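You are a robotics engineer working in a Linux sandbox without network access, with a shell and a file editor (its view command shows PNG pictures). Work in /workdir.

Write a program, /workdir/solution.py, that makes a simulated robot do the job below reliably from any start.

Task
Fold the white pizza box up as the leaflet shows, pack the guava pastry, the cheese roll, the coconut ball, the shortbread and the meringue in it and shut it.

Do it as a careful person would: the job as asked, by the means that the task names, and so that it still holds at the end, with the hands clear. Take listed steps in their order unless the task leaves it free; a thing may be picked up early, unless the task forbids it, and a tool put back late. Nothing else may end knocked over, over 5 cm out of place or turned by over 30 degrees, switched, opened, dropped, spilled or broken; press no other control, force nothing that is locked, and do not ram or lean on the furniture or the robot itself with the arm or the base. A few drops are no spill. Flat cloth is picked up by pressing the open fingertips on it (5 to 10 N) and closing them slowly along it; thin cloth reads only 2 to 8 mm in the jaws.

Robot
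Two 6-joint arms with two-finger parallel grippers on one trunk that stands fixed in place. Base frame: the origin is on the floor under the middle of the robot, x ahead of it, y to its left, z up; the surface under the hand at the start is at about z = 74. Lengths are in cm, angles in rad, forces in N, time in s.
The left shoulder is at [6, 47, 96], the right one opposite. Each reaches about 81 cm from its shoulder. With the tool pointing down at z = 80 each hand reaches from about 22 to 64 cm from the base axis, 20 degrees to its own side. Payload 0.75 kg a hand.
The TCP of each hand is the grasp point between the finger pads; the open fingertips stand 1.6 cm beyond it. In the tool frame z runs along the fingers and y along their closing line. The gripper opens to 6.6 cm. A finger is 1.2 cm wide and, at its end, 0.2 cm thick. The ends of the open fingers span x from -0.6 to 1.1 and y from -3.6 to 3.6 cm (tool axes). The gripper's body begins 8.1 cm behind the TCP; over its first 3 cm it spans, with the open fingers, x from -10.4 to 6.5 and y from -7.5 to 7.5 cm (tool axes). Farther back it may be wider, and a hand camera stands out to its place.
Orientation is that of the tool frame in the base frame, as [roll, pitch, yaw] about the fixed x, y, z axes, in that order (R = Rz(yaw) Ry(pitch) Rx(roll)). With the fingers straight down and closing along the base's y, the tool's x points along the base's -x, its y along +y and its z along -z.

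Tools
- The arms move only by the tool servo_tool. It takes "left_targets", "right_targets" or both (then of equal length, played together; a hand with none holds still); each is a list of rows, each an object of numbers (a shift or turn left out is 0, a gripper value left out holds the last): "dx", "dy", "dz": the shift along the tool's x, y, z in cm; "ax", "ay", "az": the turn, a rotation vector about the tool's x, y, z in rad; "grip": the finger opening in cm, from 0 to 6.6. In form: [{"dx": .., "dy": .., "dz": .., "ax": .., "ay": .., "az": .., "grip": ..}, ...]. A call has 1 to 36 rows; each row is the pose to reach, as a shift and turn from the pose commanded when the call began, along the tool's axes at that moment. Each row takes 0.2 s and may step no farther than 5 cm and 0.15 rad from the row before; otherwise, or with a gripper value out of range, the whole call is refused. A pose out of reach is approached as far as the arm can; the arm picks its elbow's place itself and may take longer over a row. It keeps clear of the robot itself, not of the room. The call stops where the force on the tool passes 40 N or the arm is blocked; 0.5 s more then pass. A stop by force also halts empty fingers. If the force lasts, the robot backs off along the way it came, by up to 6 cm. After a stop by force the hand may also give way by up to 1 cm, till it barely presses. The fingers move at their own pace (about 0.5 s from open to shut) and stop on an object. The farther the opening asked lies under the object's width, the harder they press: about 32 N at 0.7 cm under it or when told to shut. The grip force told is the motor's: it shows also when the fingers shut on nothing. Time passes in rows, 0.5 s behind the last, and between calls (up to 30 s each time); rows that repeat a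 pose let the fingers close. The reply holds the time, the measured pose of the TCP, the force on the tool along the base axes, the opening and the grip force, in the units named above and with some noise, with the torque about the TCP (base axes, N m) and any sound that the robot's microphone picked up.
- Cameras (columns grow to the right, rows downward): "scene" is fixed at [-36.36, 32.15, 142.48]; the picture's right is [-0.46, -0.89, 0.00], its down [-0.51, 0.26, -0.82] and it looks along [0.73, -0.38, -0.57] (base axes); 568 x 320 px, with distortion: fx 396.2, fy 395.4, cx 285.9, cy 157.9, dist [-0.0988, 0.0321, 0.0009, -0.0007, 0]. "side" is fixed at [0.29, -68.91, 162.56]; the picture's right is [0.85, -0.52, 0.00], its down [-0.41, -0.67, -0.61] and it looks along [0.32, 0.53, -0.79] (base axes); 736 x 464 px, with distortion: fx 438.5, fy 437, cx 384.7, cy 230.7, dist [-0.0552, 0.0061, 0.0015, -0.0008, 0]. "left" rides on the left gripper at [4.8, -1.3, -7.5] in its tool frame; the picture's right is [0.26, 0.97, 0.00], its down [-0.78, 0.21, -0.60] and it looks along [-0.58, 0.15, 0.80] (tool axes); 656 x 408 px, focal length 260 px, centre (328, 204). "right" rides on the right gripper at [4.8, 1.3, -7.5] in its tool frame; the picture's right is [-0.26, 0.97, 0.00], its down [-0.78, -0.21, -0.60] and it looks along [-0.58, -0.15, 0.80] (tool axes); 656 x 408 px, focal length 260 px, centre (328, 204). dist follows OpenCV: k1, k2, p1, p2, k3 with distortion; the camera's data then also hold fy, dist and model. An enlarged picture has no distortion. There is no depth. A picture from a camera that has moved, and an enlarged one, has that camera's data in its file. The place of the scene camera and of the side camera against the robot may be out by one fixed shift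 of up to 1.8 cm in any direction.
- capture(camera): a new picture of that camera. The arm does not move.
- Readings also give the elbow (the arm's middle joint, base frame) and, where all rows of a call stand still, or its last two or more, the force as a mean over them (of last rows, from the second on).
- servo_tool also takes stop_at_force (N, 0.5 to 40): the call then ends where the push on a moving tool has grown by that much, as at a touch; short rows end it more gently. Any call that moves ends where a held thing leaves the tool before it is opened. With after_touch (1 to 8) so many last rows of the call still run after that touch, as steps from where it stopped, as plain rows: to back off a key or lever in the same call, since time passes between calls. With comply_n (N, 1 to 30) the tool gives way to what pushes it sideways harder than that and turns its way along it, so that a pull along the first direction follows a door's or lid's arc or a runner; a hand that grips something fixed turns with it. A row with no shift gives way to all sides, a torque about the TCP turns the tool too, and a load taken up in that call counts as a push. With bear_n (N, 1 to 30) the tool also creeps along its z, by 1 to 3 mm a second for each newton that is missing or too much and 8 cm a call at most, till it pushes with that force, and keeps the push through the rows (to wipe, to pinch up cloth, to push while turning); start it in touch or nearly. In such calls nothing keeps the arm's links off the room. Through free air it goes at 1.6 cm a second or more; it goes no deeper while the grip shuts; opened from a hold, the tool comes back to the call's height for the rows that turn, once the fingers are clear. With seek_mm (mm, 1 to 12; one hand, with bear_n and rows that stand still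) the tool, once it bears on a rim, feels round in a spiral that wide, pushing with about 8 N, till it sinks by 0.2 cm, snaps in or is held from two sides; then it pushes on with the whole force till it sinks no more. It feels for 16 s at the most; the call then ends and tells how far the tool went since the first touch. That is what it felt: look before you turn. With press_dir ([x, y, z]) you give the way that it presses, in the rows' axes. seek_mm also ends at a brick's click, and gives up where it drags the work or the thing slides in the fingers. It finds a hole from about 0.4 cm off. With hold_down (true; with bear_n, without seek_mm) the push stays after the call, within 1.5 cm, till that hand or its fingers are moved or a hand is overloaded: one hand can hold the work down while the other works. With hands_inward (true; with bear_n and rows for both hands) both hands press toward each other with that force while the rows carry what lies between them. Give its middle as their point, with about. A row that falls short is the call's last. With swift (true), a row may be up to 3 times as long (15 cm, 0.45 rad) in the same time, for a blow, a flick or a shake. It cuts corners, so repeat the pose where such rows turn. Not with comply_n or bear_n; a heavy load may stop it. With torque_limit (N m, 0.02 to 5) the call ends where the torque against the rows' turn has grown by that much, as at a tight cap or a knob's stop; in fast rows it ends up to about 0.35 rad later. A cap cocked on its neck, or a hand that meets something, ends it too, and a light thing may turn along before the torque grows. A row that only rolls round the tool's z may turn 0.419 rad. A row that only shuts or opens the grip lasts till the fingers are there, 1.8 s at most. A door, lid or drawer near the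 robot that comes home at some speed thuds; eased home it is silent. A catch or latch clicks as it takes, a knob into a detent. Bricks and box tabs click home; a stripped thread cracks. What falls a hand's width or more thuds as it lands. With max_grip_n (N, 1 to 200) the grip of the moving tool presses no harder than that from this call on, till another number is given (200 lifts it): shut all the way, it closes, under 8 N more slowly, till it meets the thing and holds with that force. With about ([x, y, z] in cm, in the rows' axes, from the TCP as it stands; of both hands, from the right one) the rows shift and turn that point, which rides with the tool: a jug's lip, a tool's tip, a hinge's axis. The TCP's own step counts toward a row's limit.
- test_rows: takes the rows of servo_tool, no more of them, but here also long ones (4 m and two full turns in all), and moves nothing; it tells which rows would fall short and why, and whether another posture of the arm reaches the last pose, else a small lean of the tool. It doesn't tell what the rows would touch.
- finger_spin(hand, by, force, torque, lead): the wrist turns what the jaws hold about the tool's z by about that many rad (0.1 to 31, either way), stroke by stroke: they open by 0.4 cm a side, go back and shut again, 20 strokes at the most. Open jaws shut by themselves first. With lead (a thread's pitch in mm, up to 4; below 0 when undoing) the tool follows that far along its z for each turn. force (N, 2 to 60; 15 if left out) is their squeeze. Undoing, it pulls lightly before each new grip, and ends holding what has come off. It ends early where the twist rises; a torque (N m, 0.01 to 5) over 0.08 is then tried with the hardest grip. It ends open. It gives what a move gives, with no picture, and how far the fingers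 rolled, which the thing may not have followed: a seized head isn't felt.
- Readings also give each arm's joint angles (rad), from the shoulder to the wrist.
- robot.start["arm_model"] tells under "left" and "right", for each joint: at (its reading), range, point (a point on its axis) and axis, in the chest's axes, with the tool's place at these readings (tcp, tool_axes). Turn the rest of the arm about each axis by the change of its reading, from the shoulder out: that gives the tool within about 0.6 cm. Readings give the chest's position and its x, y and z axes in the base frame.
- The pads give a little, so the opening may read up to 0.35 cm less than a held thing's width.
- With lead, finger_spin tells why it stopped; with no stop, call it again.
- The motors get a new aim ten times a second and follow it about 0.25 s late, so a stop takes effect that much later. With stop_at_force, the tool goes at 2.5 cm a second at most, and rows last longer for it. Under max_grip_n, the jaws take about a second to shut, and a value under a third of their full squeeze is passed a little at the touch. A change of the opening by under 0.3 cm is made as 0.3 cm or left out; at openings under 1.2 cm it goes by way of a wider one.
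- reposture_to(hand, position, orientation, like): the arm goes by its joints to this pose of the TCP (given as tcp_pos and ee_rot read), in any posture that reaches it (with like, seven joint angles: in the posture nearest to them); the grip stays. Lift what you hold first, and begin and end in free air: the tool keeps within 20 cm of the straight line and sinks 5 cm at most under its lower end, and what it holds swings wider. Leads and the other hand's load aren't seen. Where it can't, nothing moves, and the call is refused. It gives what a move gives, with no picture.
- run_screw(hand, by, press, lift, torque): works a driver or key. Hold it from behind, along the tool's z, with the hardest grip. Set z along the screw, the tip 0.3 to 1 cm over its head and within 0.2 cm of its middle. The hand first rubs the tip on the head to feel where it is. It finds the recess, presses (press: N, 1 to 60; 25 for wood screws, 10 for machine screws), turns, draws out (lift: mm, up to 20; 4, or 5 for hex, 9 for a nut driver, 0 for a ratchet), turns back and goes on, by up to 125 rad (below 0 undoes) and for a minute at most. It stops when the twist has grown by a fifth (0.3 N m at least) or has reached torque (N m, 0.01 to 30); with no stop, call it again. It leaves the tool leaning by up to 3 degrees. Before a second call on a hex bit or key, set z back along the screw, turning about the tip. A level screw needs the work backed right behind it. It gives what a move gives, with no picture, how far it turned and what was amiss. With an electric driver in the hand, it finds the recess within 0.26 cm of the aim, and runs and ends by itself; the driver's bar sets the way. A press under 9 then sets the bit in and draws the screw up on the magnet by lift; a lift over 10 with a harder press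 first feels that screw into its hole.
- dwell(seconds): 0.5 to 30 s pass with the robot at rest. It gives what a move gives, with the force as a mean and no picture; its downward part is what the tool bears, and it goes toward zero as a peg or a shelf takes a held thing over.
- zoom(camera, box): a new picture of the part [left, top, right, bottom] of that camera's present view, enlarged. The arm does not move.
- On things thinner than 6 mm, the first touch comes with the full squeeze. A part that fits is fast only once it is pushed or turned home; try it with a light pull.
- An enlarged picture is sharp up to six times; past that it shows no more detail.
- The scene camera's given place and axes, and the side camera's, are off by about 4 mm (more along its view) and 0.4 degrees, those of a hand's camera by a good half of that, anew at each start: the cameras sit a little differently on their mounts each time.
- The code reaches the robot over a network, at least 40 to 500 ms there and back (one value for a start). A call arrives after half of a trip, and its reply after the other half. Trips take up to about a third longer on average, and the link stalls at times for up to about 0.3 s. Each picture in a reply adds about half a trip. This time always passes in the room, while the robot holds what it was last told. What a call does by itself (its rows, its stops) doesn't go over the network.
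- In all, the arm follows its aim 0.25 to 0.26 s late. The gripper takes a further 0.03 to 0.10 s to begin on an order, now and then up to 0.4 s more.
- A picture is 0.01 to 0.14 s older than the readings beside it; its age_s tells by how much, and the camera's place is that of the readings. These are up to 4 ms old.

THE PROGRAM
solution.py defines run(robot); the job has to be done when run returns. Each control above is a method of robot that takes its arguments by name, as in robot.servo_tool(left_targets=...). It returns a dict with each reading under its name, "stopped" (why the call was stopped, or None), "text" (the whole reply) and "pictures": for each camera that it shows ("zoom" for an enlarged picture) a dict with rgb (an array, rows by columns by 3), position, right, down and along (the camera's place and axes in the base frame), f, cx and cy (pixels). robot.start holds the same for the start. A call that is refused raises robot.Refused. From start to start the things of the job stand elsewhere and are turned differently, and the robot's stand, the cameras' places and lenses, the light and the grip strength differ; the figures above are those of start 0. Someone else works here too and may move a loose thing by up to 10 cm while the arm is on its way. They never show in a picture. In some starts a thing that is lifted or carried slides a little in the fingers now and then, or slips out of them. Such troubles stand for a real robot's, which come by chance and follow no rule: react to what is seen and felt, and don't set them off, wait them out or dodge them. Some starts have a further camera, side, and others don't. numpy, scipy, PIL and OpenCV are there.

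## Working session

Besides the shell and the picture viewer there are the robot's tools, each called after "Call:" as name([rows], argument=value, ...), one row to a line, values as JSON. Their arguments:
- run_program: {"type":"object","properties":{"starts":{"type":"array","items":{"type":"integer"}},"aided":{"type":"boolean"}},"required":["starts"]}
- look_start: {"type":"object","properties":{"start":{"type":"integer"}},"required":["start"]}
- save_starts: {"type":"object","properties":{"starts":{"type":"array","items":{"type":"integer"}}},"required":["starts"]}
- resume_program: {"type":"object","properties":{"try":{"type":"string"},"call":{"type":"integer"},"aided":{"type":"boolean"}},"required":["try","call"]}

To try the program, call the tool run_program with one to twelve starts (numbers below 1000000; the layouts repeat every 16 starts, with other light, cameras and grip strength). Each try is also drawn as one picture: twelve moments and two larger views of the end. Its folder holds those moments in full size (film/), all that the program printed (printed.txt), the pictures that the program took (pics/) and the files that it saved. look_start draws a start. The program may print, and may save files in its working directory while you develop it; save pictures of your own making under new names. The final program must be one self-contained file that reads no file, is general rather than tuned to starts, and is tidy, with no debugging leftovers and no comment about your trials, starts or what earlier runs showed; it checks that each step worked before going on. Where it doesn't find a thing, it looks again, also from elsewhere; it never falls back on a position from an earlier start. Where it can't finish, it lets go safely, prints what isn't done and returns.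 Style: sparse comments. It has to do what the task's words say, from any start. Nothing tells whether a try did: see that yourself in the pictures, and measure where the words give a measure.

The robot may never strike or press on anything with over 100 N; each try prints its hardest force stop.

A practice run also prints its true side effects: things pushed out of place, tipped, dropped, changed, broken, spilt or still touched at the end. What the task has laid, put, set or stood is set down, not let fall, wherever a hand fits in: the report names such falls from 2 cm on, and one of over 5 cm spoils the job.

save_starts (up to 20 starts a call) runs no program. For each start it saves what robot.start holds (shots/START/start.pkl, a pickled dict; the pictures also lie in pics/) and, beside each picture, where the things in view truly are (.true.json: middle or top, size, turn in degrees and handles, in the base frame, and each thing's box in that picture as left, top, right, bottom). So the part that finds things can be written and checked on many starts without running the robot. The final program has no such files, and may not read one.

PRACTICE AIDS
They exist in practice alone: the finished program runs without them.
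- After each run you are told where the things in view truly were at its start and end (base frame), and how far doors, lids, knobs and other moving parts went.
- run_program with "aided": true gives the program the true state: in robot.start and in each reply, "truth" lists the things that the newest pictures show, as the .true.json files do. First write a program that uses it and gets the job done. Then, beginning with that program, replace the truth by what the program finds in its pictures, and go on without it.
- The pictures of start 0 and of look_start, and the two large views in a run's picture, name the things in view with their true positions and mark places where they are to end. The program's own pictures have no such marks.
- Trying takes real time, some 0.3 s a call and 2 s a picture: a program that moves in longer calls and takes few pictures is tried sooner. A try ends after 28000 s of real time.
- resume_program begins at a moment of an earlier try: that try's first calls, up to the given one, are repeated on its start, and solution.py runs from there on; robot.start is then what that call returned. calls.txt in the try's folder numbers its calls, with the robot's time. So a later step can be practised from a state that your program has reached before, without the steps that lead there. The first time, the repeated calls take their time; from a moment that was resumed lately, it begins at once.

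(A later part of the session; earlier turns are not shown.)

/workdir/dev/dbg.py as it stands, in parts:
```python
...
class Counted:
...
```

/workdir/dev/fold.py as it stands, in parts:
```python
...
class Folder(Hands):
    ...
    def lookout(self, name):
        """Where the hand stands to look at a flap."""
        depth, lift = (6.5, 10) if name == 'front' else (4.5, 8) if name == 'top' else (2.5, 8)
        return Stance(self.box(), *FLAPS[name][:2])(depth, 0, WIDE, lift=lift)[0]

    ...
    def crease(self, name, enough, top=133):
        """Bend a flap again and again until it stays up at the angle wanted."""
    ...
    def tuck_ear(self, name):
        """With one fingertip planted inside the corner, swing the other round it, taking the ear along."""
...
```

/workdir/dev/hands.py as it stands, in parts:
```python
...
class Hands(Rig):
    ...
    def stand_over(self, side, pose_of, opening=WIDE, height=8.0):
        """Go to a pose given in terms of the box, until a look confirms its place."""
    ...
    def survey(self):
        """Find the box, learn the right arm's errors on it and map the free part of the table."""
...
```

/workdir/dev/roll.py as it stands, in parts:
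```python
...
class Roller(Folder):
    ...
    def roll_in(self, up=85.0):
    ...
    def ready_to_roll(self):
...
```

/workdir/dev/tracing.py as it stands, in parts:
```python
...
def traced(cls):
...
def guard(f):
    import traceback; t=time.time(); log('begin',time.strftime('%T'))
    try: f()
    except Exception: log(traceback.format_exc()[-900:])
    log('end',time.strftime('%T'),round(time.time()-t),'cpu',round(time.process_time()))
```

```bash
cd /workdir; cat dev/dbg.py dev/sim.py exp/t10.py solution.py
```

```text
from rig import *
import pickle
from PIL import Image
np.set_printoptions(precision=2,suppress=True,linewidth=200)
NAMES={'front wall':'front','wall top':'top','inner wall':'inner','back wall':'back','lid':'lid','lid flap':'flap','left side':'side+','right side':'side-','left front ear':'fear+','right front ear':'fear-','left back ear':'bear+','right back ear':'bear-','left lid wing':'wing+','right lid wing':'wing-'}
def tbox(truth):
    for t in truth:
        if t['name']=='white pizza box': return np.array([*t['centre'][:2],np.radians((t['yaw']%360)-180)]),t['centre'][2],t['tilt']
    return None
def tfolds(truth): return {NAMES[t['name'][16:]]:t['now'] for t in truth if 'now' in t and t['name'][16:] in NAMES}
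def draw(view,pose,folds={},k=1):
    im=cv2.resize(view.rgb,None,fx=k,fy=k,interpolation=cv2.INTER_CUBIC)
    idx,loc,uv,n,kind=visible_edges(view,pose,folds)
    for p,c in zip(uv,kind): cv2.circle(im,(int((p[0]+.5)*k*8-4),int((p[1]+.5)*k*8-4)),6,[(255,0,0),(0,0,255),(255,0,255)][c],-1,cv2.LINE_AA,3)
    return im
LOG=None
def log(*a):
    global LOG
    LOG=LOG or open('log.txt','w')
    print(*a,file=LOG,flush=True)
def state(g,tag='',side='right'):
    tr=g.reply.get('truth',[]); b=tbox(tr); B=g.box(); a=g.arms[side]
    log(f'{tag:10s} t={g.reply["clock"]:.0f} tip',apply(inv(B),a.pose()[:3,3]),'err',B[:3,:3].T@g.error(side)[:3],'F',B[:3,:3].T@a.force,'w',a.opening,g.reply[side+'_grip_force'],
        'box',b and (b[0][:2],round(np.degrees(b[0][2])),b[1],b[2]),{k:v for k,v in tfolds(tr).items() if abs(v)>0.5},[l for l in g.reply['text'].split('\n') if 'sound' in l or 'heard' in l or 'click' in l] or '')
def snap(g,cam,at,half=16,name=None):
    v=View(g.robot.start['pictures'][cam]) if not hasattr(g,'cams') else g.cams[cam]
    p=apply(g.box(),at); u=v.project(v.pose,p); r=v.K[0,0]*half/np.linalg.norm(p-v.pose[:3,3]); ry=r*v.h/v.w
    return g.robot.zoom(camera=cam,box=[int(max(0,u[0]-r)),int(max(0,u[1]-ry)),int(min(v.w,u[0]+r)),int(min(v.h,u[1]+ry))])
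def hand(g,p,yaw=0,tilt=(0,0,0)):
    return g.box()@frame(rv(np.radians(tilt))@rv([0,0,np.radians(yaw)])@DOWN,p)
def calibrate(g,truth):
    g.x[BOX]=tbox(truth)[0]
    for k,(p,yaw,tilt) in enumerate((([0,-4,18],0,(0,0,0)),([-2,-12,12],90,(0,0,0)),([-6,0,8],90,(10,25,0)),([4,8,9],-90,(-15,-15,0)),([-4,-4,8],0,(0,0,0)))):
        g.travel('right',hand(g,p,yaw,tilt),6.6)
        v=g.picture('right')
        if k==0: log('mount',g.fit_mount('right',v),g.x[6:9])
        ok=g.look('right',v); f=g.seen[1]
        log(ok,f['count'],round(f['share'],2),round(f['surprise'],1),'dq',np.degrees(g.x[:6]),g.x[6:9],g.x[14:15],g.x[BOX],'qerr',np.degrees(g.arms['right'].q-g.arms['right'].aim),g.arms['right'].way,g.error('right')[:3])

class Counted:
    def __init__(s,robot,n=0): s._r=robot; s.n=n; s.start=robot.start; s.Refused=robot.Refused
    def __getattr__(s,k):
        f=getattr(s._r,k)
        def call(**kw):
            s.n+=1
            return f(**kw)
        return call
def ckpt(g,name):
    d={k:v for k,v in g.__dict__.items() if k not in('robot','seen')}
    d.setdefault('cams',{c:View(p) for c,p in g.robot.start['pictures'].items() if c in CAM})
    pickle.dump((g.robot.n,d),open(f'ck_{name}.pkl','wb')); log('CKPT',name,'call',g.robot.n)
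def restore(robot,run,name,cls=None):
    import glob
    n,d=pickle.load(open(glob.glob(f'/workdir/runs/{run}*/ck_{name}.pkl')[0],'rb'))
    cls=cls or Rig; g=cls.__new__(cls); g.__dict__.update(d); g.robot=Counted(robot,n); g.store(g.x,g.P); return g
def state(g,tag='',side='right'):
    tr=g.reply.get('truth',[]); b=tbox(tr); B=g.box(); a=g.arms[side]; T=inv(B)@a.pose()
    known={'clock','chest position','chest axes'}
    extra=[l for l in g.reply['text'].split('\n') if not l.startswith(('left_','right_','clock','chest','right joints','left joints'))]
    log(f'{tag:9s} #{getattr(g.robot,"n",0)} tips',apply(T,[0,a.opening/2,0]),apply(T,[0,-a.opening/2,0]),'err',(B[:3,:3].T@g.error(side)[:3]).round(1),'F',(B[:3,:3].T@a.force).round(0),'w',a.opening,g.reply[side+'_grip_force'],
        'box',b and (*b[0][:2].tolist(),round(np.degrees(b[0][2])),b[1],b[2]),{k:round(v,1) for k,v in tfolds(tr).items() if abs(v)>0.25},extra or '')
def state(g,tag='',side='right'):
    tr=g.reply.get('truth',[]); b=tbox(tr); B=g.box(); a=g.arms[side]; T=inv(B)@a.pose()
    extra=[l[:70] for l in g.reply['text'].split('\n') if not l.startswith(('left_','right_','clock','chest','right joints','left joints','stops so far'))]
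    log(f'{tag:9s} #{getattr(g.robot,"n",0)} t{g.reply["clock"]:.0f} tips',apply(T,[0.,a.opening/2,0]),apply(T,[0.,-a.opening/2,0]),'err',(B[:3,:3].T@g.error(side)[:3]).round(1),'F',(B[:3,:3].T@a.force).round(0),'w',a.opening,g.reply[side+'_grip_force'],
        'box',b and (*b[0][:2].tolist(),round(np.degrees(b[0][2])),b[1],b[2]),{k:round(v,1) for k,v in tfolds(tr).items() if abs(v)>0.25},extra or '')
def pinch(g,c,u,a,w,back=0.5,z=0.28,grip=None,yaw=None,roll=0):
    """inner tip 'back' behind crease point c, outward direction u, tilt a"""
    u=np.array([*u,0.]); R=rv(np.cross(u,UP)*np.radians(a))
    p=np.array([*c,z])-back*u+R@u*w/2
    yaw=(0 if abs(u[1])>0.5 else 90) if yaw is None else yaw
    return g.box()@frame(R@rv(u*np.radians(roll))@rv([0,0,np.radians(yaw)])@DOWN,p),w if grip is None else grip
def sync(g):
    b=tbox(g.reply.get('truth',[]))
    if b: g.x[BOX][:2]=b[0][:2]+g.off if hasattr(g,'off') else b[0][:2]
    if b and abs(g.x[BOX][2]-b[0][2])>0.01: g.x[BOX][2]=b[0][2]
def fold(g,n): return tfolds(g.reply.get('truth',[])).get(n,np.nan)
_state=state
def state(g,tag='',side='right'):
    _state(g,tag,side); save(g)
def save(g):
    if not hasattr(g,'cams'): g.cams={c:View(p) for c,p in g.robot.start['pictures'].items() if c in CAM}
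    for v in g.cams.values(): v.rgb=None
    d={k:v for k,v in g.__dict__.items() if k not in('robot','seen','trace','reply')}
    pickle.dump((g.robot.n,d),open(f'ck_{g.robot.n}.pkl','wb'))
_restore=restore
def restore(robot,run,name,cls=None):
    g=_restore(robot,run,name,cls); g.reply=robot.start; return g
def corner(L,th):
    t=np.radians(th); return np.array([L*np.cos(t)+0.14*np.sin(t),0.14+L*np.sin(t)-0.14*np.cos(t)])
def stuck(L,d,th0,phi0,th):
    I=np.array([-d,0.28]); p=np.radians(phi0); s=(corner(L,th0)-I)@[-np.sin(p),np.cos(p)]
    v=corner(L,th)-I; phi=np.arctan2(v[1],v[0])-np.arcsin(s/np.linalg.norm(v))
    return np.degrees(phi),np.sqrt(v@v-s*s)-0.094*max(s,0)
SPOT={'side+':((11.15,0),(1,0),4.8),'side-':((-11.15,0),(-1,0),4.8),'wing+':((10.65,-25),(1,0),4.05),'wing-':((-10.65,-25),(-1,0),4.05),'flap':((0,-32.78),(0,-1),4.12),'inner':((0,15.14),(0,1),4.58)}
def restore(robot,run,name,cls=None):
    g=_restore(robot,run,name,cls); g.reply=robot.start
    for a in g.arms.values():
        if not hasattr(a,'push'): a.push=np.zeros(6); a.led=np.zeros(6)
    return g
DATA=[]
def rec(g,side='right'):
    a=g.arms[side]
    DATA.append((a.aim+a.led+a.bias+a.band*a.way,a.q,a.force,np.array(g.reply[side+'_ft_torque']),a.chain(a.q)[1],a.way.copy(),a.push,g.reply['stopped']))
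    pickle.dump(DATA,open('data.pkl','wb'))

def _state(g,tag='',side='right'):
    tr=g.reply.get('truth',[]); b=tbox(tr); B=g.box(); a=g.arms[side]; T=inv(B)@a.pose()
    extra=[l[:110] for l in g.reply['text'].split('\n') if l and not l.startswith(('left_','right_','clock','chest','right joints','left joints','stops so far'))]
    f=lambda v,n=1:'('+' '.join(f'{x:.{n}f}' for x in v)+')'
    log(f'{tag:9s} #{getattr(g.robot,"n",0)} t{g.reply["clock"]:.0f} {side[0]}',f(apply(T,[0.,a.opening/2,0])),f(apply(T,[0.,-a.opening/2,0])),'e'+f(B[:3,:3].T@g.error(side)[:3]),'F'+f(B[:3,:3].T@a.force,0),f'w{a.opening:.2f}/{g.reply[side+"_grip_force"]:.0f}',
        'box'+f([*b[0][:2],np.degrees(b[0][2]),b[1]-74.1,b[2]]) if b else '',' '.join(f'{k}={v:.0f}' for k,v in tfolds(tr).items() if abs(v)>2),*extra)
"""Local stand-in built from my own measurements; for designing motions only."""
import mujoco, pickle, copy
from arm import *
from util import truth as layout_truth
def fmt(v): return ' '.join(f'{x:.6g}' for x in np.ravel(v))
def quat(R): q=Rot.from_matrix(R).as_quat(); return fmt(np.r_[q[3],q[:3]])
FING=[(x,y,z) for z,xs,ys in((1.6,(-.21,.8),(0,.2)),(-3.4,(-1.96,1.79),(.47,2.4)),(-5,(-2.4,2.1),(.62,3.0)),(-8,(-2.4,2.0),(.9,3.0))) for x in xs for y in ys]
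class Refused(Exception): pass
class Sim:
    Refused=Refused
    def __init__(s,start=11,box=(39.5,-35,0),rest={},k=.8,mu=.62,mut=.45,muc=.45,kear=None,klid=None,extra='',soft=.5,peaks={}):
        st=pickle.load(open(f'/workdir/shots/{start}/start.pkl','rb')); s.start=st
        s.arms={a:Arm(a,st) for a in('left','right')}
        meshes=''.join(f'<mesh name="{n}" vertex="{fmt([[x/100,y/100,z/100] for x,y in v[3] for z in(-.14,.14)])}"/>' for n,v in PANELS.items())
        meshes+=''.join(f'<mesh name="f{g}" vertex="{fmt(np.array(FING)*[1,g,1]/100)}"/>' for g in(1,-1))
        s.k={}
        def panel(n):
            par,pt,way,poly=PANELS[n]; j='<freejoint name="box"/>'
            if par:
                a=np.array(poly); on=a[abs((a-pt)@way)<.12]; ln=np.ptp(on@[way[1],-way[0]])
                s.k[n]=kk=(kear if kear and 'ear' in n else klid if klid and n in('back','lid') else k*ln/18.8*(1.25 if n=='inner' else 1))*0.573
                j=f'<joint name="{n}" pos="{fmt([pt[0]/100,pt[1]/100,0])}" axis="{way[1]} {-way[0]} 0" stiffness="{kk}" damping="{kk*.012}" armature="4e-4" range="-.6 2.9" frictionloss="{kk*.026}" solreffriction="0.003 1" solimpfriction=".999 .999 .001"/>'
            pos=f'pos="{box[0]/100} {box[1]/100} 0.7414" quat="{quat(rv([0,0,np.radians(box[2])]))}"' if not par else ''
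            return f'<body name="{n}" {pos}>{j}<geom name="{n}" type="mesh" mesh="{n}" density="1800" friction="{muc}" contype="1" conaffinity="3"/>'+''.join(panel(c) for c in PANELS if PANELS[c][0]==n)+'</body>'
        def armxml(a):
            A=s.arms[a]; x=''
            for i in range(6):
                K=STIFFNESS[i]/100; J=[.3,.8,.6,.1,.3,.02][i]
                x+=f'<body gravcomp="1"><inertial pos="{fmt(A.point[i]/100)}" mass=".05" diaginertia="1e-4 1e-4 1e-4"/><joint name="{a}{i}" pos="{fmt(A.point[i]/100)}" axis="{fmt(A.axis[i])}" ref="{A.at[i]}" armature="{J}" damping="{2*np.sqrt(K*J)*1.2}" frictionloss="{K*A.band[i]*.8}" solreffriction="0.004 1" solimpfriction=".99 .99 .001"/>'
            c=f'contype="2" conaffinity="7" priority="1" friction="{mu}"'
            x+=f'<body name="{a}hand" gravcomp="1" pos="{fmt(A.home[:3,3]/100)}" quat="{quat(A.home[:3,:3])}"><geom name="{a}palm" type="box" size=".035 .075 .015" pos="-0.005 0 -.096" mass=".3" {c}/><geom name="{a}cam" type="box" size=".014 .014 .014" pos=".051 {.013 if a=="right" else -.013} -.085" mass=".01" {c}/><geom name="{a}dcam" type="box" size=".033 .024 .024" pos="-.072 0 -.122" mass=".01" {c}/><geom name="{a}back" type="box" size=".035 .035 .06" pos="0 0 -.17" mass=".01" {c}/>'
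            for g in(1,-1): x+=f'<body name="{a}f{g}" gravcomp="1"><joint name="{a}f{g}" type="slide" axis="0 {g} 0" armature=".5" damping="80" frictionloss=".5"/><geom name="{a}f{g}" type="mesh" mesh="f{g}" mass=".05" {c}/></body>'
            return x+'</body>'*7
        xml=f'''<mujoco><compiler angle="radian"/><option timestep="0.001" gravity="0 0 -1" integrator="implicitfast" cone="elliptic" impratio="10"><flag multiccd="enable"/></option>
<default><geom solref="0.004 1" solimp=".95 .99 .001"/></default><asset>{meshes}</asset><worldbody><geom name="table" type="plane" size="2 2 .1" pos="0 0 .74" priority="2" friction="{mut}" contype="4" conaffinity="3"/>
<geom name="platform" type="box" size=".15 .7 .04" pos="0.01 0 .87" contype="4" conaffinity="3"/>{extra}{panel('base')}{armxml('left')}{armxml('right')}</worldbody>
<contact>{''.join(f'<exclude body1="{a}f1" body2="{a}f-1"/>' for a in s.arms)}</contact><equality>{''.join(f'<joint joint1="{a}f1" joint2="{a}f-1" solref="0.003 1" solimp=".99 .99 .001"/>' for a in s.arms)}</equality></mujoco>'''
        s.m=m=mujoco.MjModel.from_xml_string(xml); s.d=d=mujoco.MjData(m)
        s.names=[n for n in PANELS if n!='base']; s.qa=np.array([m.joint(n).qposadr[0] for n in s.names])
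        s.ji=np.array([m.joint(n).id for n in s.names]); s.k0=m.jnt_stiffness[s.ji].copy(); s.soft=soft; s.hook=None
        s.peak=np.array([np.radians((peaks.get(n) or (rest[n]+7.5)/.57) if rest.get(n) else 16.5) for n in s.names])
        d.qpos[s.qa]=[np.radians(rest.get(n,0)) for n in s.names]
        s.J={a:(np.array([m.joint(f'{a}{i}').qposadr[0] for i in range(6)]),np.array([m.joint(f'{a}{i}').dofadr[0] for i in range(6)])) for a in s.arms}
        s.G={a:(np.array([m.joint(f'{a}f{g}').qposadr[0] for g in(1,-1)]),np.array([m.joint(f'{a}f{g}').dofadr[0] for g in(1,-1)])) for a in s.arms}
        s.cmd={}; s.grip={}; s.gcur={}; s.gmax={}; s.gf={}; s.tau={}; s.T={}
        for a,A in s.arms.items():
            d.qpos[s.J[a][0]]=A.q; d.qpos[s.G[a][0]]=.033; s.cmd[a]=A.q.copy(); s.grip[a]=s.gcur[a]=6.6; s.gmax[a]=32; s.T[a]=A.chain(A.q)[0]
        s.n=0; s.frames=[]; s.touch={}; s.locked=False; s.step(100)
    def put(s,a,q):
        s.d.qpos[s.J[a][0]]=q; s.cmd[a]=q.copy(); s.T[a]=s.arms[a].chain(q)[0]
    def step(s,n,to={}):
        m,d=s.m,s.d; q0={a:s.cmd[a].copy() for a in to}
        for i in range(n//2):
            for a in s.arms:
                if a in to: s.cmd[a]=q0[a]+(to[a]-q0[a])*(2*i+2)/n
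                s.tau[a]=d.qfrc_applied[s.J[a][1]]=STIFFNESS/100*(s.cmd[a]-d.qpos[s.J[a][0]])
                s.gcur[a]+=min(.026,max(-.026,s.grip[a]-s.gcur[a]))
                s.gf[a]=f=min(32,max(-s.gmax[a],46*(s.gcur[a]-200*d.qpos[s.G[a][0][0]]))); d.qfrc_applied[s.G[a][1]]=f
            if i%5==0:
                s.peak=np.maximum(s.peak,d.qpos[s.qa])
                m.qpos_spring[s.qa]=r=.53*(s.peak-np.radians(16.5)); m.jnt_stiffness[s.ji]=s.k0*np.radians(16.5)/(s.peak-r)
            mujoco.mj_step(m,d,2)
            if s.hook and i%50==49: s.hook(s)
        for c in s.contacts():
            if any(k in c[0]+c[1] for k in('palm','cam','tback','platform')) or('left' in c[0]+c[1] and 'right' in c[0]+c[1]): s.touch[c[:2]]=max(s.touch.get(c[:2],0),c[2])
        s.frames.append((d.time,d.qpos.copy()))
    def contacts(s,least=.3):
        out={}; f=np.zeros(6)
        for i in range(s.d.ncon):
            c=s.d.contact[i]; mujoco.mj_contactForce(s.m,s.d,i,f); k=(s.m.geom(c.geom1).name,s.m.geom(c.geom2).name); out[k]=out.get(k,0)+f[0]
        return [(*k,round(v,1)) for k,v in out.items() if v>least]
    def forces(s,geom):
        B=s.boxframe(); f=np.zeros(6); out={}
        for i in range(s.d.ncon):
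            c=s.d.contact[i]; n=(s.m.geom(c.geom1).name,s.m.geom(c.geom2).name)
            if geom in n:
                mujoco.mj_contactForce(s.m,s.d,i,f); w=B[:3,:3].T@(c.frame.reshape(3,3).T@f[:3])*(1 if n[0]==geom else -1); o=n[1] if n[0]==geom else n[0]
                if f[0]>.05: e=out.setdefault(o,[np.zeros(3),np.zeros(3),0,np.zeros(3)]); e[0]+=w; e[1]+=apply(inv(B),c.pos*100)*f[0]; e[2]+=f[0]; e[3]+=B[:3,:3].T@c.frame[:3]*(1 if n[0]==geom else -1)*f[0]
        return {o:(e[0],e[1]/e[2],e[3]/e[2]) for o,e in out.items()}
    def folds(s): return dict(zip(s.names,np.degrees(s.d.qpos[s.qa])))
    def boxframe(s):
        b=s.d.body('base'); return frame(b.xmat.reshape(3,3).copy(),b.xpos*100)@frame(p=[0,0,-.14])
    def wrench(s,a):
        J=s.arms[a].chain(s.d.qpos[s.J[a][0]])[1]*np.array([.01]*3+[1]*3)[:,None]; return -np.linalg.solve(J.T,s.tau[a])
    def reply(s,stopped=None):
        r={'stopped':stopped,'text':stopped or '','clock':s.d.time,'pictures':{}}
        for a,A in s.arms.items():
            q=s.d.qpos[s.J[a][0]]; T=A.chain(q)[0]; w=s.wrench(a)
            r.update({a+'_tcp_pos':T[:3,3],a+'_ee_rot':Rot.from_matrix(T[:3,:3]).as_euler('xyz'),a+'_joint angles':np.insert(q,2,0),a+'_wrist_force':w[:3],a+'_ft_torque':w[3:],a+'_opening':round(200*s.d.qpos[s.G[a][0][0]],2),a+'_grip_force':round(max(0,-s.gf[a]),1)})
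        B=s.boxframe(); r['truth']=[{'name':'white pizza box','centre':np.round(B[:3,3]+[0,0,.14],1).tolist(),'yaw':np.degrees(np.arctan2(B[1,0],B[0,0]))+180,'tilt':round(np.degrees(np.arccos(min(1,B[2,2]))))}]
        from dbg import NAMES
        f=s.folds(); r['truth']+=[{'name':'white pizza box '+k,'now':float(f[v])} for k,v in NAMES.items()]
        return r
    def dwell(s,seconds): s.step(int(seconds*1000)); return s.reply()
    def servo_tool(s,left_targets=None,right_targets=None,max_grip_n=None,**kw):
        s.n+=1; rows={a:r for a,r in(('left',left_targets),('right',right_targets)) if r}; T0={a:s.T[a] for a in rows}
        for a in rows:
            if max_grip_n: s.gmax[a]=min(32,max_grip_n)
            P=[frame()]+[frame(rv([r['ax'],r['ay'],r['az']]),[r['dx'],r['dy'],r['dz']]) for r in rows[a]]
            for p,q in zip(P,P[1:]):
                e=gap(p,q)
                if np.linalg.norm(e[:3])>5 or np.linalg.norm(e[3:])>.15 or len(P)>37: raise Refused(str(e))
        for k in range(len(next(iter(rows.values())))):
            to={}
            for a in rows:
                r=rows[a][k]; s.T[a]=T0[a]@frame(rv([r['ax'],r['ay'],r['az']]),[r['dx'],r['dy'],r['dz']]); to[a]=s.arms[a].invert(s.T[a],s.cmd[a])[0]; s.grip[a]=r['grip']
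            s.step(200,to)
            for a in rows:
                J=s.arms[a].chain(s.d.qpos[s.J[a][0]])[1]*np.array([.01]*3+[1]*3)[:,None]
                if np.linalg.norm(np.linalg.solve(J.T,s.tau[a]-(s.m.dof_damping*s.d.qvel)[s.J[a][1]])[:3])>45:
                    for b in rows: s.put(b,s.d.qpos[s.J[b][0]].copy())
                    s.step(400); return s.reply('force limit')
        s.step(400); return s.reply()
    def film(s,times,views=((0,0),),name='/workdir/v.png',centre=(0,8,5),scale=11,size=260,cols=6):
        d=mujoco.MjData(s.m); tiles=[]; ts=np.array([f[0] for f in s.frames]); B0=None
        for t in times:
            d.qpos[:]=s.frames[abs(ts-t).argmin()][1]; mujoco.mj_kinematics(s.m,d); b=d.body('base')
            if B0 is None: B0=frame(rv([0,0,np.arctan2(b.xmat[3],b.xmat[0])]),[*(b.xpos[:2]*100),74])
            for az,el in views:
                im=np.full((size,size,3),255,np.uint8); R=rv([0,0,np.radians(az)])@rv([0,np.radians(el),0]); ex,ey=R[:,1]*-1,-R[:,2]
                px=lambda P:(np.c_[(P-centre)@ex,(P-centre)@ey]*scale*8+size*4).astype(np.int32)
                if el==0: cv2.line(im,(0,int(size/2+centre[2]*scale)),(size,int(size/2+centre[2]*scale)),(0,160,160))
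                def body(n,P,col):
                    b=d.body(n); cv2.polylines(im,[cv2.convexHull(px(apply(inv(B0)@frame(b.xmat.reshape(3,3),b.xpos*100),P)))],True,col,1,cv2.LINE_AA,3)
                for n,v in PANELS.items(): body(n,[[x,y,z] for x,y in v[3] for z in(-.14,.14)],(200,120,0) if 'ear' in n else (170,170,170) if 'side' in n else (0,150,0) if 'wing' in n else (0,0,0))
                for a,col in(('right',(220,0,0)),('left',(0,0,220))):
                    for g in(1,-1): body(f'{a}f{g}',np.array(FING)*[1,g,1],col)
                    body(a+'hand',[[x,y,z] for x in(-4,3) for y in(-7.5,7.5) for z in(-11.1,-8.1)],col); body(a+'hand',[[x,y,z] for x in(-10.4,-4) for y in(-2.4,2.4) for z in(-14.6,-9.8)],col)
                cv2.putText(im,f'{t:.1f}',(3,12),0,.4,(0,0,0)); im[-1]=im[:,-1]=0; tiles.append(im)
        while len(tiles)%cols: tiles.append(tiles[0]*0+255)
        cv2.imwrite(name,np.vstack([np.hstack(tiles[i:i+cols]) for i in range(0,len(tiles),cols)])[...,::-1])
def local(cls,**kw):
    import dbg
    dbg.LOG=__import__('sys').stdout; dbg.save=lambda g:None
    s=Sim(**kw); s.start=dict(s.start,**s.reply()); g=cls(s)
    from rig import BOX,FOLD,FOLDS
    def look(*a,**k):
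        B=s.boxframe(); g.x[BOX]=[B[0,3],B[1,3],np.arctan2(B[1,0],B[0,0])]; f=s.folds(); g.x[FOLD]=[f[n] for n in FOLDS]; g.seen=(None,None); return True
    g.look=g.see=look; look(); g.room=np.full((170,320),50.); g.table_edge=15.; g.robot=s; return s,g
import sys; sys.path[:0]=['/workdir/dev']
import dbg,sim,time
from tracing import *
from roll import *
s,g=sim.local(traced(Roller),muc=.45,box=(41,-29,0),rest={'side+':82,'side-':82,'fear+':65,'fear-':65,'bear+':62,'bear-':62},peaks={'side+':160,'side-':160})
g.shot=lambda side:None; g.search=lambda *a:True; g.best_fit=lambda *a:True
g.crease('top',73); g.crease('front',37); g.ready_to_roll(); g.roll_in(); print(s.touch,s.d.time)
import sys; sys.path[:0]=['/workdir/dev','/workdir/exp']
from tracing import *
from pry3 import *
def run(robot):
    g=Test(Counted(robot))
    def go():
        g.survey()
        g.make_room(BENCH,lambda b:[('right',Stance(b,*FLAPS[n][:2])(1,-3,WIDE,lift=h)[0]) for n in('side+','top') for h in(0,7)])
        for n in('side+','top'):
            g.trial(n,'drag')
            g.trial(n,'hard')
            g.trial(n,'hard',G=15)
            g.trial(n,'hard',t0=-4,share=1.3)
            g.trial(n,'hard',t0=-2.2,share=0.5)
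    guard(go)
```

```bash
cd /workdir; time python exp/t10.py 2>&1 | cut -c1-230 | tail -60
cat > solution.py <<'EOF'
import sys; sys.path[:0]=['/workdir/dev','/workdir/exp']
from tracing import *
from roll import *
def run(robot):
    g=traced(Roller)(Counted(robot))
    def go():
        g.survey()
        for n in('side+','side-'): g.crease(n,78,147)
        for n in('fear+','bear+','bear-','fear-'): g.tuck_ear(n)
        g.crease('top',73); g.crease('front',37)
        g.ready_to_roll(); g.roll_in()
        g.stand_over('right',lambda:g.lookout('front'),height=11)
    guard(go)
EOF
```

```text
tilt      #7 t12 r (-0.2 17.5 4.1) (-0.2 14.2 0.4) e(-0.2 0.1 0.2) F(1 5 31) w4.96/5 box(41.0 -29.4 0.3 0.0 0.0) top=38 inner=14 side+=82 side-=82 fear+=64 fear-=64 bear+=61 bear-=61
up        #8 t17 r (-0.0 20.9 7.5) (-0.0 14.3 7.4) e(-0.0 0.0 0.2) F(-3 -4 -5) w6.60/0 box(41.0 -29.4 0.3 0.0 0.0) top=10 side+=82 side-=82 fear+=64 fear-=64 bear+=61 bear-=61
press     #10 t21 r (-0.1 19.9 0.1) (-0.1 13.4 0.3) e(-0.1 -0.1 -0.0) F(1 5 27) w6.59/0 box(41.0 -29.4 0.3 0.0 0.0) top=10 side+=82 side-=82 fear+=64 fear-=64 bear+=61 bear-=61
close     #11 t22 r (-0.0 19.6 0.1) (-0.1 13.4 0.3) e(-0.1 -0.0 -0.0) F(7 12 28) w6.23/6 box(41.0 -29.4 0.3 0.0 0.0) top=10 side+=82 side-=82 fear+=64 fear-=64 bear+=61 bear-=61
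tilt      #12 t24 r (-0.1 18.8 2.8) (-0.1 13.4 0.4) e(-0.1 0.0 -0.0) F(10 11 19) w5.89/6 box(41.0 -29.4 0.3 0.0 0.0) top=32 inner=9 side+=82 side-=82 fear+=64 fear-=64 bear+=61 bear-=61
tilt      #13 t27 r (-0.1 17.0 4.5) (-0.1 13.4 0.4) e(-0.1 0.1 0.1) F(3 6 28) w5.41/5 box(41.0 -29.4 0.3 0.0 0.0) top=57 inner=13 side+=82 side-=82 fear+=64 fear-=64 bear+=61 bear-=61
up        #14 t31 r (-0.0 20.1 7.3) (-0.0 13.5 7.3) e(-0.0 0.0 0.0) F(-3 -4 -5) w6.60/0 box(41.0 -29.5 0.4 0.0 0.0) top=19 side+=82 side-=82 fear+=64 fear-=64 bear+=61 bear-=61
press     #16 t34 r (-0.1 19.7 0.1) (-0.1 13.1 0.3) e(-0.1 -0.1 -0.0) F(1 5 27) w6.59/0 box(41.0 -29.5 0.4 0.0 0.0) top=19 side+=82 side-=82 fear+=64 fear-=64 bear+=61 bear-=61
close     #17 t36 r (-0.0 19.3 0.1) (-0.1 13.1 0.3) e(-0.1 -0.1 -0.0) F(7 12 28) w6.23/6 box(41.0 -29.5 0.4 0.0 0.0) top=19 side+=82 side-=82 fear+=64 fear-=64 bear+=61 bear-=61
tilt      #18 t38 r (-0.1 18.4 2.7) (-0.1 13.1 0.4) e(-0.1 0.0 -0.0) F(10 11 19) w5.72/6 box(41.0 -29.5 0.4 0.0 0.0) top=44 inner=8 side+=82 side-=82 fear+=64 fear-=64 bear+=61 bear-=61
tilt      #19 t40 r (-0.1 16.5 4.2) (-0.0 13.1 0.4) e(-0.0 0.1 0.1) F(3 6 28) w5.02/5 box(41.0 -29.5 0.4 0.0 0.0) top=70 inner=13 side+=82 side-=82 fear+=64 fear-=64 bear+=61 bear-=61
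up        #20 t44 r (-0.0 19.8 7.3) (-0.0 13.2 7.3) e(-0.0 0.0 0.0) F(-3 -3 -5) w6.60/0 box(41.0 -29.6 0.5 0.0 0.0) top=30 side+=82 side-=82 fear+=64 fear-=64 bear+=61 bear-=61
sweep 1.7 133 #22 t52 r (-0.0 13.5 1.4) (-0.0 12.6 0.4) e(-0.0 -0.1 0.0) F(2 5 27) w1.32/2 box(41.0 -29.6 0.4 0.0 0.0) top=129 inner=8 side+=83 side-=83 fear+=79 fear-=79 bear+=61 bear-=61
up        #23 t57 r (0.0 19.3 7.3) (-0.0 12.7 7.3) e(-0.0 0.0 0.0) F(-3 -3 -5) w6.60/0 box(40.9 -29.8 0.5 0.0 0.0) top=65 side+=83 side-=83 fear+=64 fear-=64 bear+=61 bear-=61
flatten 4.4 #25 t63 r (-0.2 11.4 1.7) (-0.2 10.1 0.4) e(-0.2 0.1 -0.0) F(2 5 25) w1.81/0 box(40.9 -30.0 0.7 0.0 0.0) top=145 inner=11 side+=84 side-=84 fear+=88 fear-=88 bear+=61 bear-=61
up        #26 t67 r (0.0 16.7 7.3) (-0.0 10.1 7.3) e(0.0 0.0 0.0) F(-3 -3 -5) w6.60/0 box(40.9 -30.0 0.7 0.0 0.0) top=75 side+=84 side-=84 fear+=63 fear-=63 bear+=61 bear-=61
press     #29 t73 r (-0.1 15.7 0.1) (-0.1 9.1 0.3) e(-0.1 -0.2 -0.0) F(1 5 27) w6.59/0 box(40.9 -30.0 0.7 0.0 0.0) top=75 side+=84 side-=84 fear+=63 fear-=63 bear+=61 bear-=61
close     #30 t74 r (0.0 14.6 0.1) (-0.1 9.1 0.3) e(-0.0 -0.5 -0.0) F(3 7 31) w5.46/6 box(40.9 -30.0 0.7 0.0 0.0) top=83 side+=84 side-=84 fear+=63 fear-=63 bear+=61 bear-=61
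tilt      #31 t77 r (-0.0 14.0 2.5) (-0.1 9.2 0.4) e(-0.0 0.0 -0.0) F(10 10 19) w5.27/6 box(40.9 -30.0 0.7 0.0 0.0) front=29 top=80 side+=78 side-=78 fear+=65 fear-=65 bear+=61 bear-=61
tilt      #32 t79 r (-0.0 12.5 4.2) (-0.0 9.1 0.4) e(-0.0 0.1 0.1) F(3 6 29) w5.02/5 box(40.9 -30.1 0.7 0.0 0.0) front=55 top=78 side+=71 side-=71 fear+=76 fear-=76 bear+=61 bear-=61
up        #33 t83 r (0.0 15.8 10.3) (0.0 9.2 10.3) e(0.0 -0.0 0.0) F(-2 -3 -6) w6.60/0 box(40.8 -30.1 0.7 0.0 0.0) front=22 top=75 side+=71 side-=71 fear+=63 fear-=63 bear+=61 bear-=61
press     #35 t88 r (-0.1 14.4 0.1) (-0.1 7.8 0.3) e(-0.1 -0.1 -0.0) F(1 5 27) w6.59/0 box(40.8 -30.1 0.7 0.0 0.0) front=22 top=75 side+=71 side-=71 fear+=63 fear-=63 bear+=61 bear-=61
close     #36 t89 r (-0.0 14.0 0.1) (-0.1 7.8 0.3) e(-0.1 -0.1 -0.0) F(6 10 29) w6.19/6 box(40.8 -30.1 0.7 0.0 0.0) front=23 top=74 side+=71 side-=71 fear+=63 fear-=63 bear+=61 bear-=61
tilt      #37 t91 r (-0.1 12.8 2.6) (-0.1 7.8 0.4) e(-0.1 -0.1 -0.1) F(9 9 19) w5.41/6 box(40.8 -30.1 0.7 0.0 0.0) front=60 top=72 side+=70 side-=70 fear+=77 fear-=77 bear+=61 bear-=61
tilt      #38 t93 r (-0.1 11.4 3.4) (-0.1 7.8 0.4) e(-0.1 -0.0 -0.1) F(2 6 27) w4.68/5 box(40.8 -30.1 0.7 0.0 0.0) front=83 top=64 side+=71 side-=71 fear+=103 fear-=103 bear+=61 bear-=61
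up        #39 t97 r (0.0 14.4 10.3) (0.0 7.8 10.3) e(0.0 -0.0 0.0) F(-2 -3 -6) w6.60/0 box(40.8 -30.2 0.8 0.0 0.0) front=38 top=64 side+=71 side-=71 fear+=64 fear-=64 bear+=61 bear-=61
shifted   #44 t108 r (8.2 -3.1 7.8) (14.8 -3.0 7.8) e(0.0 -0.0 0.0) F(-3 -2 -6) w6.60/0 box(34.6 -21.1 0.3 0.0 0.0) front=31 top=64 side+=82 side-=71 fear+=73 fear-=64 bear+=61 bear-=61
learn     #47 t117 l (1.2 17.9 21.0) (-5.4 17.9 20.8) e(-0.1 -0.1 -0.1) F(-17 32 -11) w6.60/0 box(34.6 -21.1 0.3 0.0 0.0) front=31 top=64 side+=82 side-=71 fear+=73 fear-=64 bear+=61 bear-=61
learn     #50 t121 l (-2.9 16.1 15.5) (-5.2 10.0 16.6) e(-0.0 0.1 0.0) F(5 -9 6) w6.60/0 box(34.6 -21.1 0.3 0.0 0.0) front=31 top=64 side+=82 side-=71 fear+=73 fear-=64 bear+=61 bear-=61
learn     #51 t124 l (-6.6 9.3 12.4) (-1.4 6.7 15.4) e(-0.0 -0.0 -0.1) F(5 -11 4) w6.60/0 box(34.6 -21.1 0.3 0.0 0.0) front=31 top=64 side+=82 side-=71 fear+=73 fear-=64 bear+=61 bear-=61
learn     #52 t130 l (-1.8 13.2 12.3) (-8.3 12.9 11.2) e(-0.0 0.0 -0.2) F(1 -5 5) w6.60/0 box(34.6 -21.1 0.3 0.0 0.0) front=31 top=64 side+=82 side-=71 fear+=73 fear-=64 bear+=61 bear-=61
learn     #53 t132 l (-3.5 9.4 13.3) (-6.5 14.6 10.5) e(-0.0 0.0 -0.1) F(2 -5 5) w6.60/0 box(34.6 -21.1 0.3 0.0 0.0) front=31 top=64 side+=82 side-=71 fear+=73 fear-=64 bear+=61 bear-=61
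learn     #54 t135 l (-1.9 9.3 12.9) (-8.2 8.7 11.0) e(-0.0 0.0 -0.0) F(2 -5 5) w6.60/0 box(34.6 -21.1 0.3 0.0 0.0) front=31 top=64 side+=82 side-=71 fear+=73 fear-=64 bear+=61 bear-=61
raised    #58 t146 r (3.9 10.6 0.8) (3.9 7.7 0.3) e(-0.1 0.2 0.0) F(10 15 16) w2.89/0 box(34.7 -21.1 0.2 0.0 0.0) front=83 top=62 side+=75 side-=69 fear+=96 fear-=101 bear+=61 bear-=61
tilted    #59 t150 r (3.9 10.9 4.0) (3.9 7.6 0.4) e(-0.1 0.1 -0.0) F(3 7 24) w4.90/0 box(34.6 -21.2 0.2 0.0 0.0) front=85 top=63 side+=76 side-=72 fear+=99 fear-=102 bear+=61 bear-=61
near      #60 t152 l (-5.5 11.4 12.4) (-5.5 11.4 12.4) e(-0.0 0.0 -0.0) F(3 -4 6) w-0.00/0 box(34.6 -21.3 0.2 0.0 0.0) front=84 top=63 side+=76 side-=72 fear+=98 fear-=101 bear+=61 bear-=61
poke 85   #61 t155 l (-5.6 5.4 5.9) (-5.6 5.4 5.9) e(-0.1 -0.0 0.0) F(-5 20 5) w-0.01/0 box(34.6 -21.3 0.2 0.0 0.0) front=85 top=85 inner=3 side+=85 side-=84 fear+=105 fear-=111 bear+=61 bear-=61
dither 98 #62 t157 l (-5.5 5.3 5.8) (-5.5 5.3 5.8) e(-0.0 -0.1 0.1) F(6 -19 -1) w-0.00/0 box(34.6 -21.3 0.2 0.0 0.0) front=85 top=87 inner=3 side+=88 side-=88 fear+=89 fear-=89 bear+=61 bear-=61
dither 102 #63 t158 l (-5.5 5.3 5.7) (-5.5 5.3 5.7) e(-0.0 -0.1 0.2) F(6 -20 -1) w-0.00/0 box(34.6 -21.3 0.2 0.0 0.0) front=85 top=89 inner=3 side+=88 side-=88 fear+=89 fear-=89 bear+=61 bear-=61
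dither 106 #64 t160 l (-5.5 5.3 5.5) (-5.5 5.3 5.5) e(-0.0 -0.1 0.2) F(6 -20 -1) w-0.01/0 box(34.6 -21.3 0.2 0.0 0.0) front=85 top=91 inner=3 side+=88 side-=88 fear+=89 fear-=89 bear+=61 bear-=61
dither 110 #65 t162 l (-5.5 5.3 5.4) (-5.5 5.3 5.4) e(0.0 -0.1 0.2) F(7 -20 -1) w-0.01/0 box(34.6 -21.3 0.2 0.0 0.0) front=85 top=92 inner=3 side+=89 side-=89 fear+=89 fear-=89 bear+=61 bear-=61
dither 112 #66 t164 l (-5.5 5.2 5.3) (-5.5 5.2 5.3) e(-0.0 -0.1 0.3) F(7 -20 -1) w-0.01/0 box(34.6 -21.3 0.2 0.0 0.0) front=85 top=93 inner=3 side+=89 side-=89 fear+=89 fear-=89 bear+=61 bear-=61
poke 120  #67 t165 l (-5.5 5.3 4.3) (-5.5 5.3 4.3) e(0.0 -0.2 0.6) F(-7 22 9) w-0.02/0 box(34.6 -21.3 0.2 0.0 0.0) front=86 top=97 inner=15 side+=90 side-=90 fear+=89 fear-=89 bear+=61 bear-=61
dither 108 #68 t167 l (-5.5 5.3 5.4) (-5.5 5.3 5.4) e(-0.0 -0.1 0.2) F(6 -20 -1) w-0.01/0 box(34.6 -21.3 0.2 0.0 0.0) front=85 top=91 inner=3 side+=89 side-=89 fear+=89 fear-=89 bear+=61 bear-=61
dither 111 #69 t168 l (-5.5 5.2 5.3) (-5.5 5.2 5.3) e(0.0 -0.1 0.2) F(7 -20 -1) w-0.01/0 box(34.6 -21.3 0.2 0.0 0.0) front=85 top=93 inner=3 side+=89 side-=89 fear+=89 fear-=89 bear+=61 bear-=61
dither 114 #70 t170 l (-5.5 5.2 5.2) (-5.5 5.2 5.2) e(-0.0 -0.1 0.3) F(7 -20 -1) w-0.01/0 box(34.6 -21.3 0.2 0.0 0.0) front=85 top=94 inner=3 side+=89 side-=89 fear+=89 fear-=89 bear+=61 bear-=61
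dither 114 #71 t172 l (-5.5 5.2 5.2) (-5.5 5.2 5.2) e(-0.0 -0.1 0.3) F(7 -20 -1) w-0.01/0 box(34.6 -21.3 0.2 0.0 0.0) front=85 top=94 inner=3 side+=89 side-=89 fear+=89 fear-=89 bear+=61 bear-=61
poke 120  #72 t173 l (-5.5 5.3 4.2) (-5.5 5.3 4.2) e(-0.0 -0.2 0.6) F(-7 22 9) w-0.02/0 box(34.6 -21.4 0.2 0.0 0.0) front=86 top=97 inner=15 side+=90 side-=90 fear+=89 fear-=89 bear+=61 bear-=61
regrasp   #73 t178 r (4.0 9.7 0.8) (4.0 4.4 0.8) e(-0.0 0.0 -0.0) F(-9 -10 3) w5.35/0 box(34.6 -21.3 0.1 0.0 0.0) front=87 top=98 inner=15 side+=90 side-=90 fear+=89 fear-=89 bear+=61 bear-=61
poke 140  #74 t179 l (-5.5 6.0 2.9) (-5.5 6.0 2.9) e(0.0 -0.1 0.3) F(-9 22 9) w-0.01/0 box(34.6 -21.2 0.0 0.0 0.0) front=88 top=99 inner=35 side+=90 side-=90 fear+=89 fear-=89 bear+=61 bear-=61
closing   #75 t180 r (4.0 9.7 0.7) (4.0 6.4 0.7) e(0.0 -0.1 -0.1) F(-9 -10 1) w3.28/6 box(34.6 -21.2 -0.6 0.5 2.0) front=88 top=99 inner=48 back=-3 side+=90 side-=90 fear+=89 fear-=89 bear+=61 bear-=61
left off  #76 t182 l (-8.1 9.4 10.6) (-8.1 9.4 10.6) e(-0.0 0.0 -0.0) F(5 -16 -2) w0.00/0 box(34.5 -21.1 -0.5 0.5 2.0) front=88 top=99 inner=48 back=-2 side+=90 side-=90 fear+=89 fear-=89 bear+=61 bear-=61
close 2.4 #77 t183 r (4.0 9.8 0.8) (3.9 7.2 0.8) e(-0.1 0.0 -0.1) F(-10 -11 2) w2.62/8 box(34.6 -21.1 -0.0 0.9 3.0) front=89 top=99 inner=58 back=-4 lid=-2 side+=90 side-=90 fear+=89 fear-=89 bear+=61 bear-=61
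close 1.8 #78 t183 r (3.9 9.7 0.9) (3.9 7.8 0.8) e(-0.1 0.0 -0.0) F(9 10 -3) w1.94/4 box(34.6 -21.1 0.1 0.4 2.0) front=89 top=100 inner=68 side+=90 side-=90 fear+=89 fear-=89 bear+=61 bear-=61
close 1.4 #79 t184 r (4.0 9.7 0.9) (4.0 8.2 0.9) e(-0.0 -0.0 -0.0) F(9 10 -3) w1.56/5 box(34.6 -21.1 0.0 0.4 2.0) front=89 top=100 inner=73 side+=90 side-=90 fear+=89 fear-=89 bear+=61 bear-=61
close 1.1 #80 t185 r (4.0 9.8 1.0) (4.0 8.4 0.9) e(0.0 -0.1 -0.0) F(9 10 -3) w1.42/12 box(34.7 -21.1 -0.0 0.4 2.0) front=89 top=99 inner=75 side+=90 side-=90 fear+=89 fear-=89 bear+=61 bear-=61
close 0.9 #81 t186 r (4.1 9.8 1.0) (4.0 8.5 0.9) e(0.0 -0.1 0.0) F(9 10 -2) w1.36/19 box(34.7 -21.0 -0.1 0.4 2.0) front=89 top=99 inner=76 side+=90 side-=90 fear+=89 fear-=89 bear+=61 bear-=61
squeezed  #82 t187 r (4.0 9.6 1.0) (4.0 8.8 0.9) e(0.0 -0.0 0.0) F(8 8 -2) w0.86/32 box(34.7 -21.2 -0.1 0.4 2.0) front=89 top=98 inner=83 side+=90 side-=90 fear+=89 fear-=89 bear+=61 bear-=61
free      #83 t189 r (4.0 12.8 10.3) (4.0 6.2 10.3) e(-0.0 0.0 0.0) F(-2 -3 -6) w6.60/0 box(34.6 -21.3 0.0 0.0 0.0) front=89 top=98 inner=83 side+=90 side-=90 fear+=89 fear-=89 bear+=61 bear-=61
{('leftpalm', 'rightcam'): np.float64(0.8)} 192.30000000055415
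real	0m32.192s
user	0m31.774s
sys	0m0.186s
```

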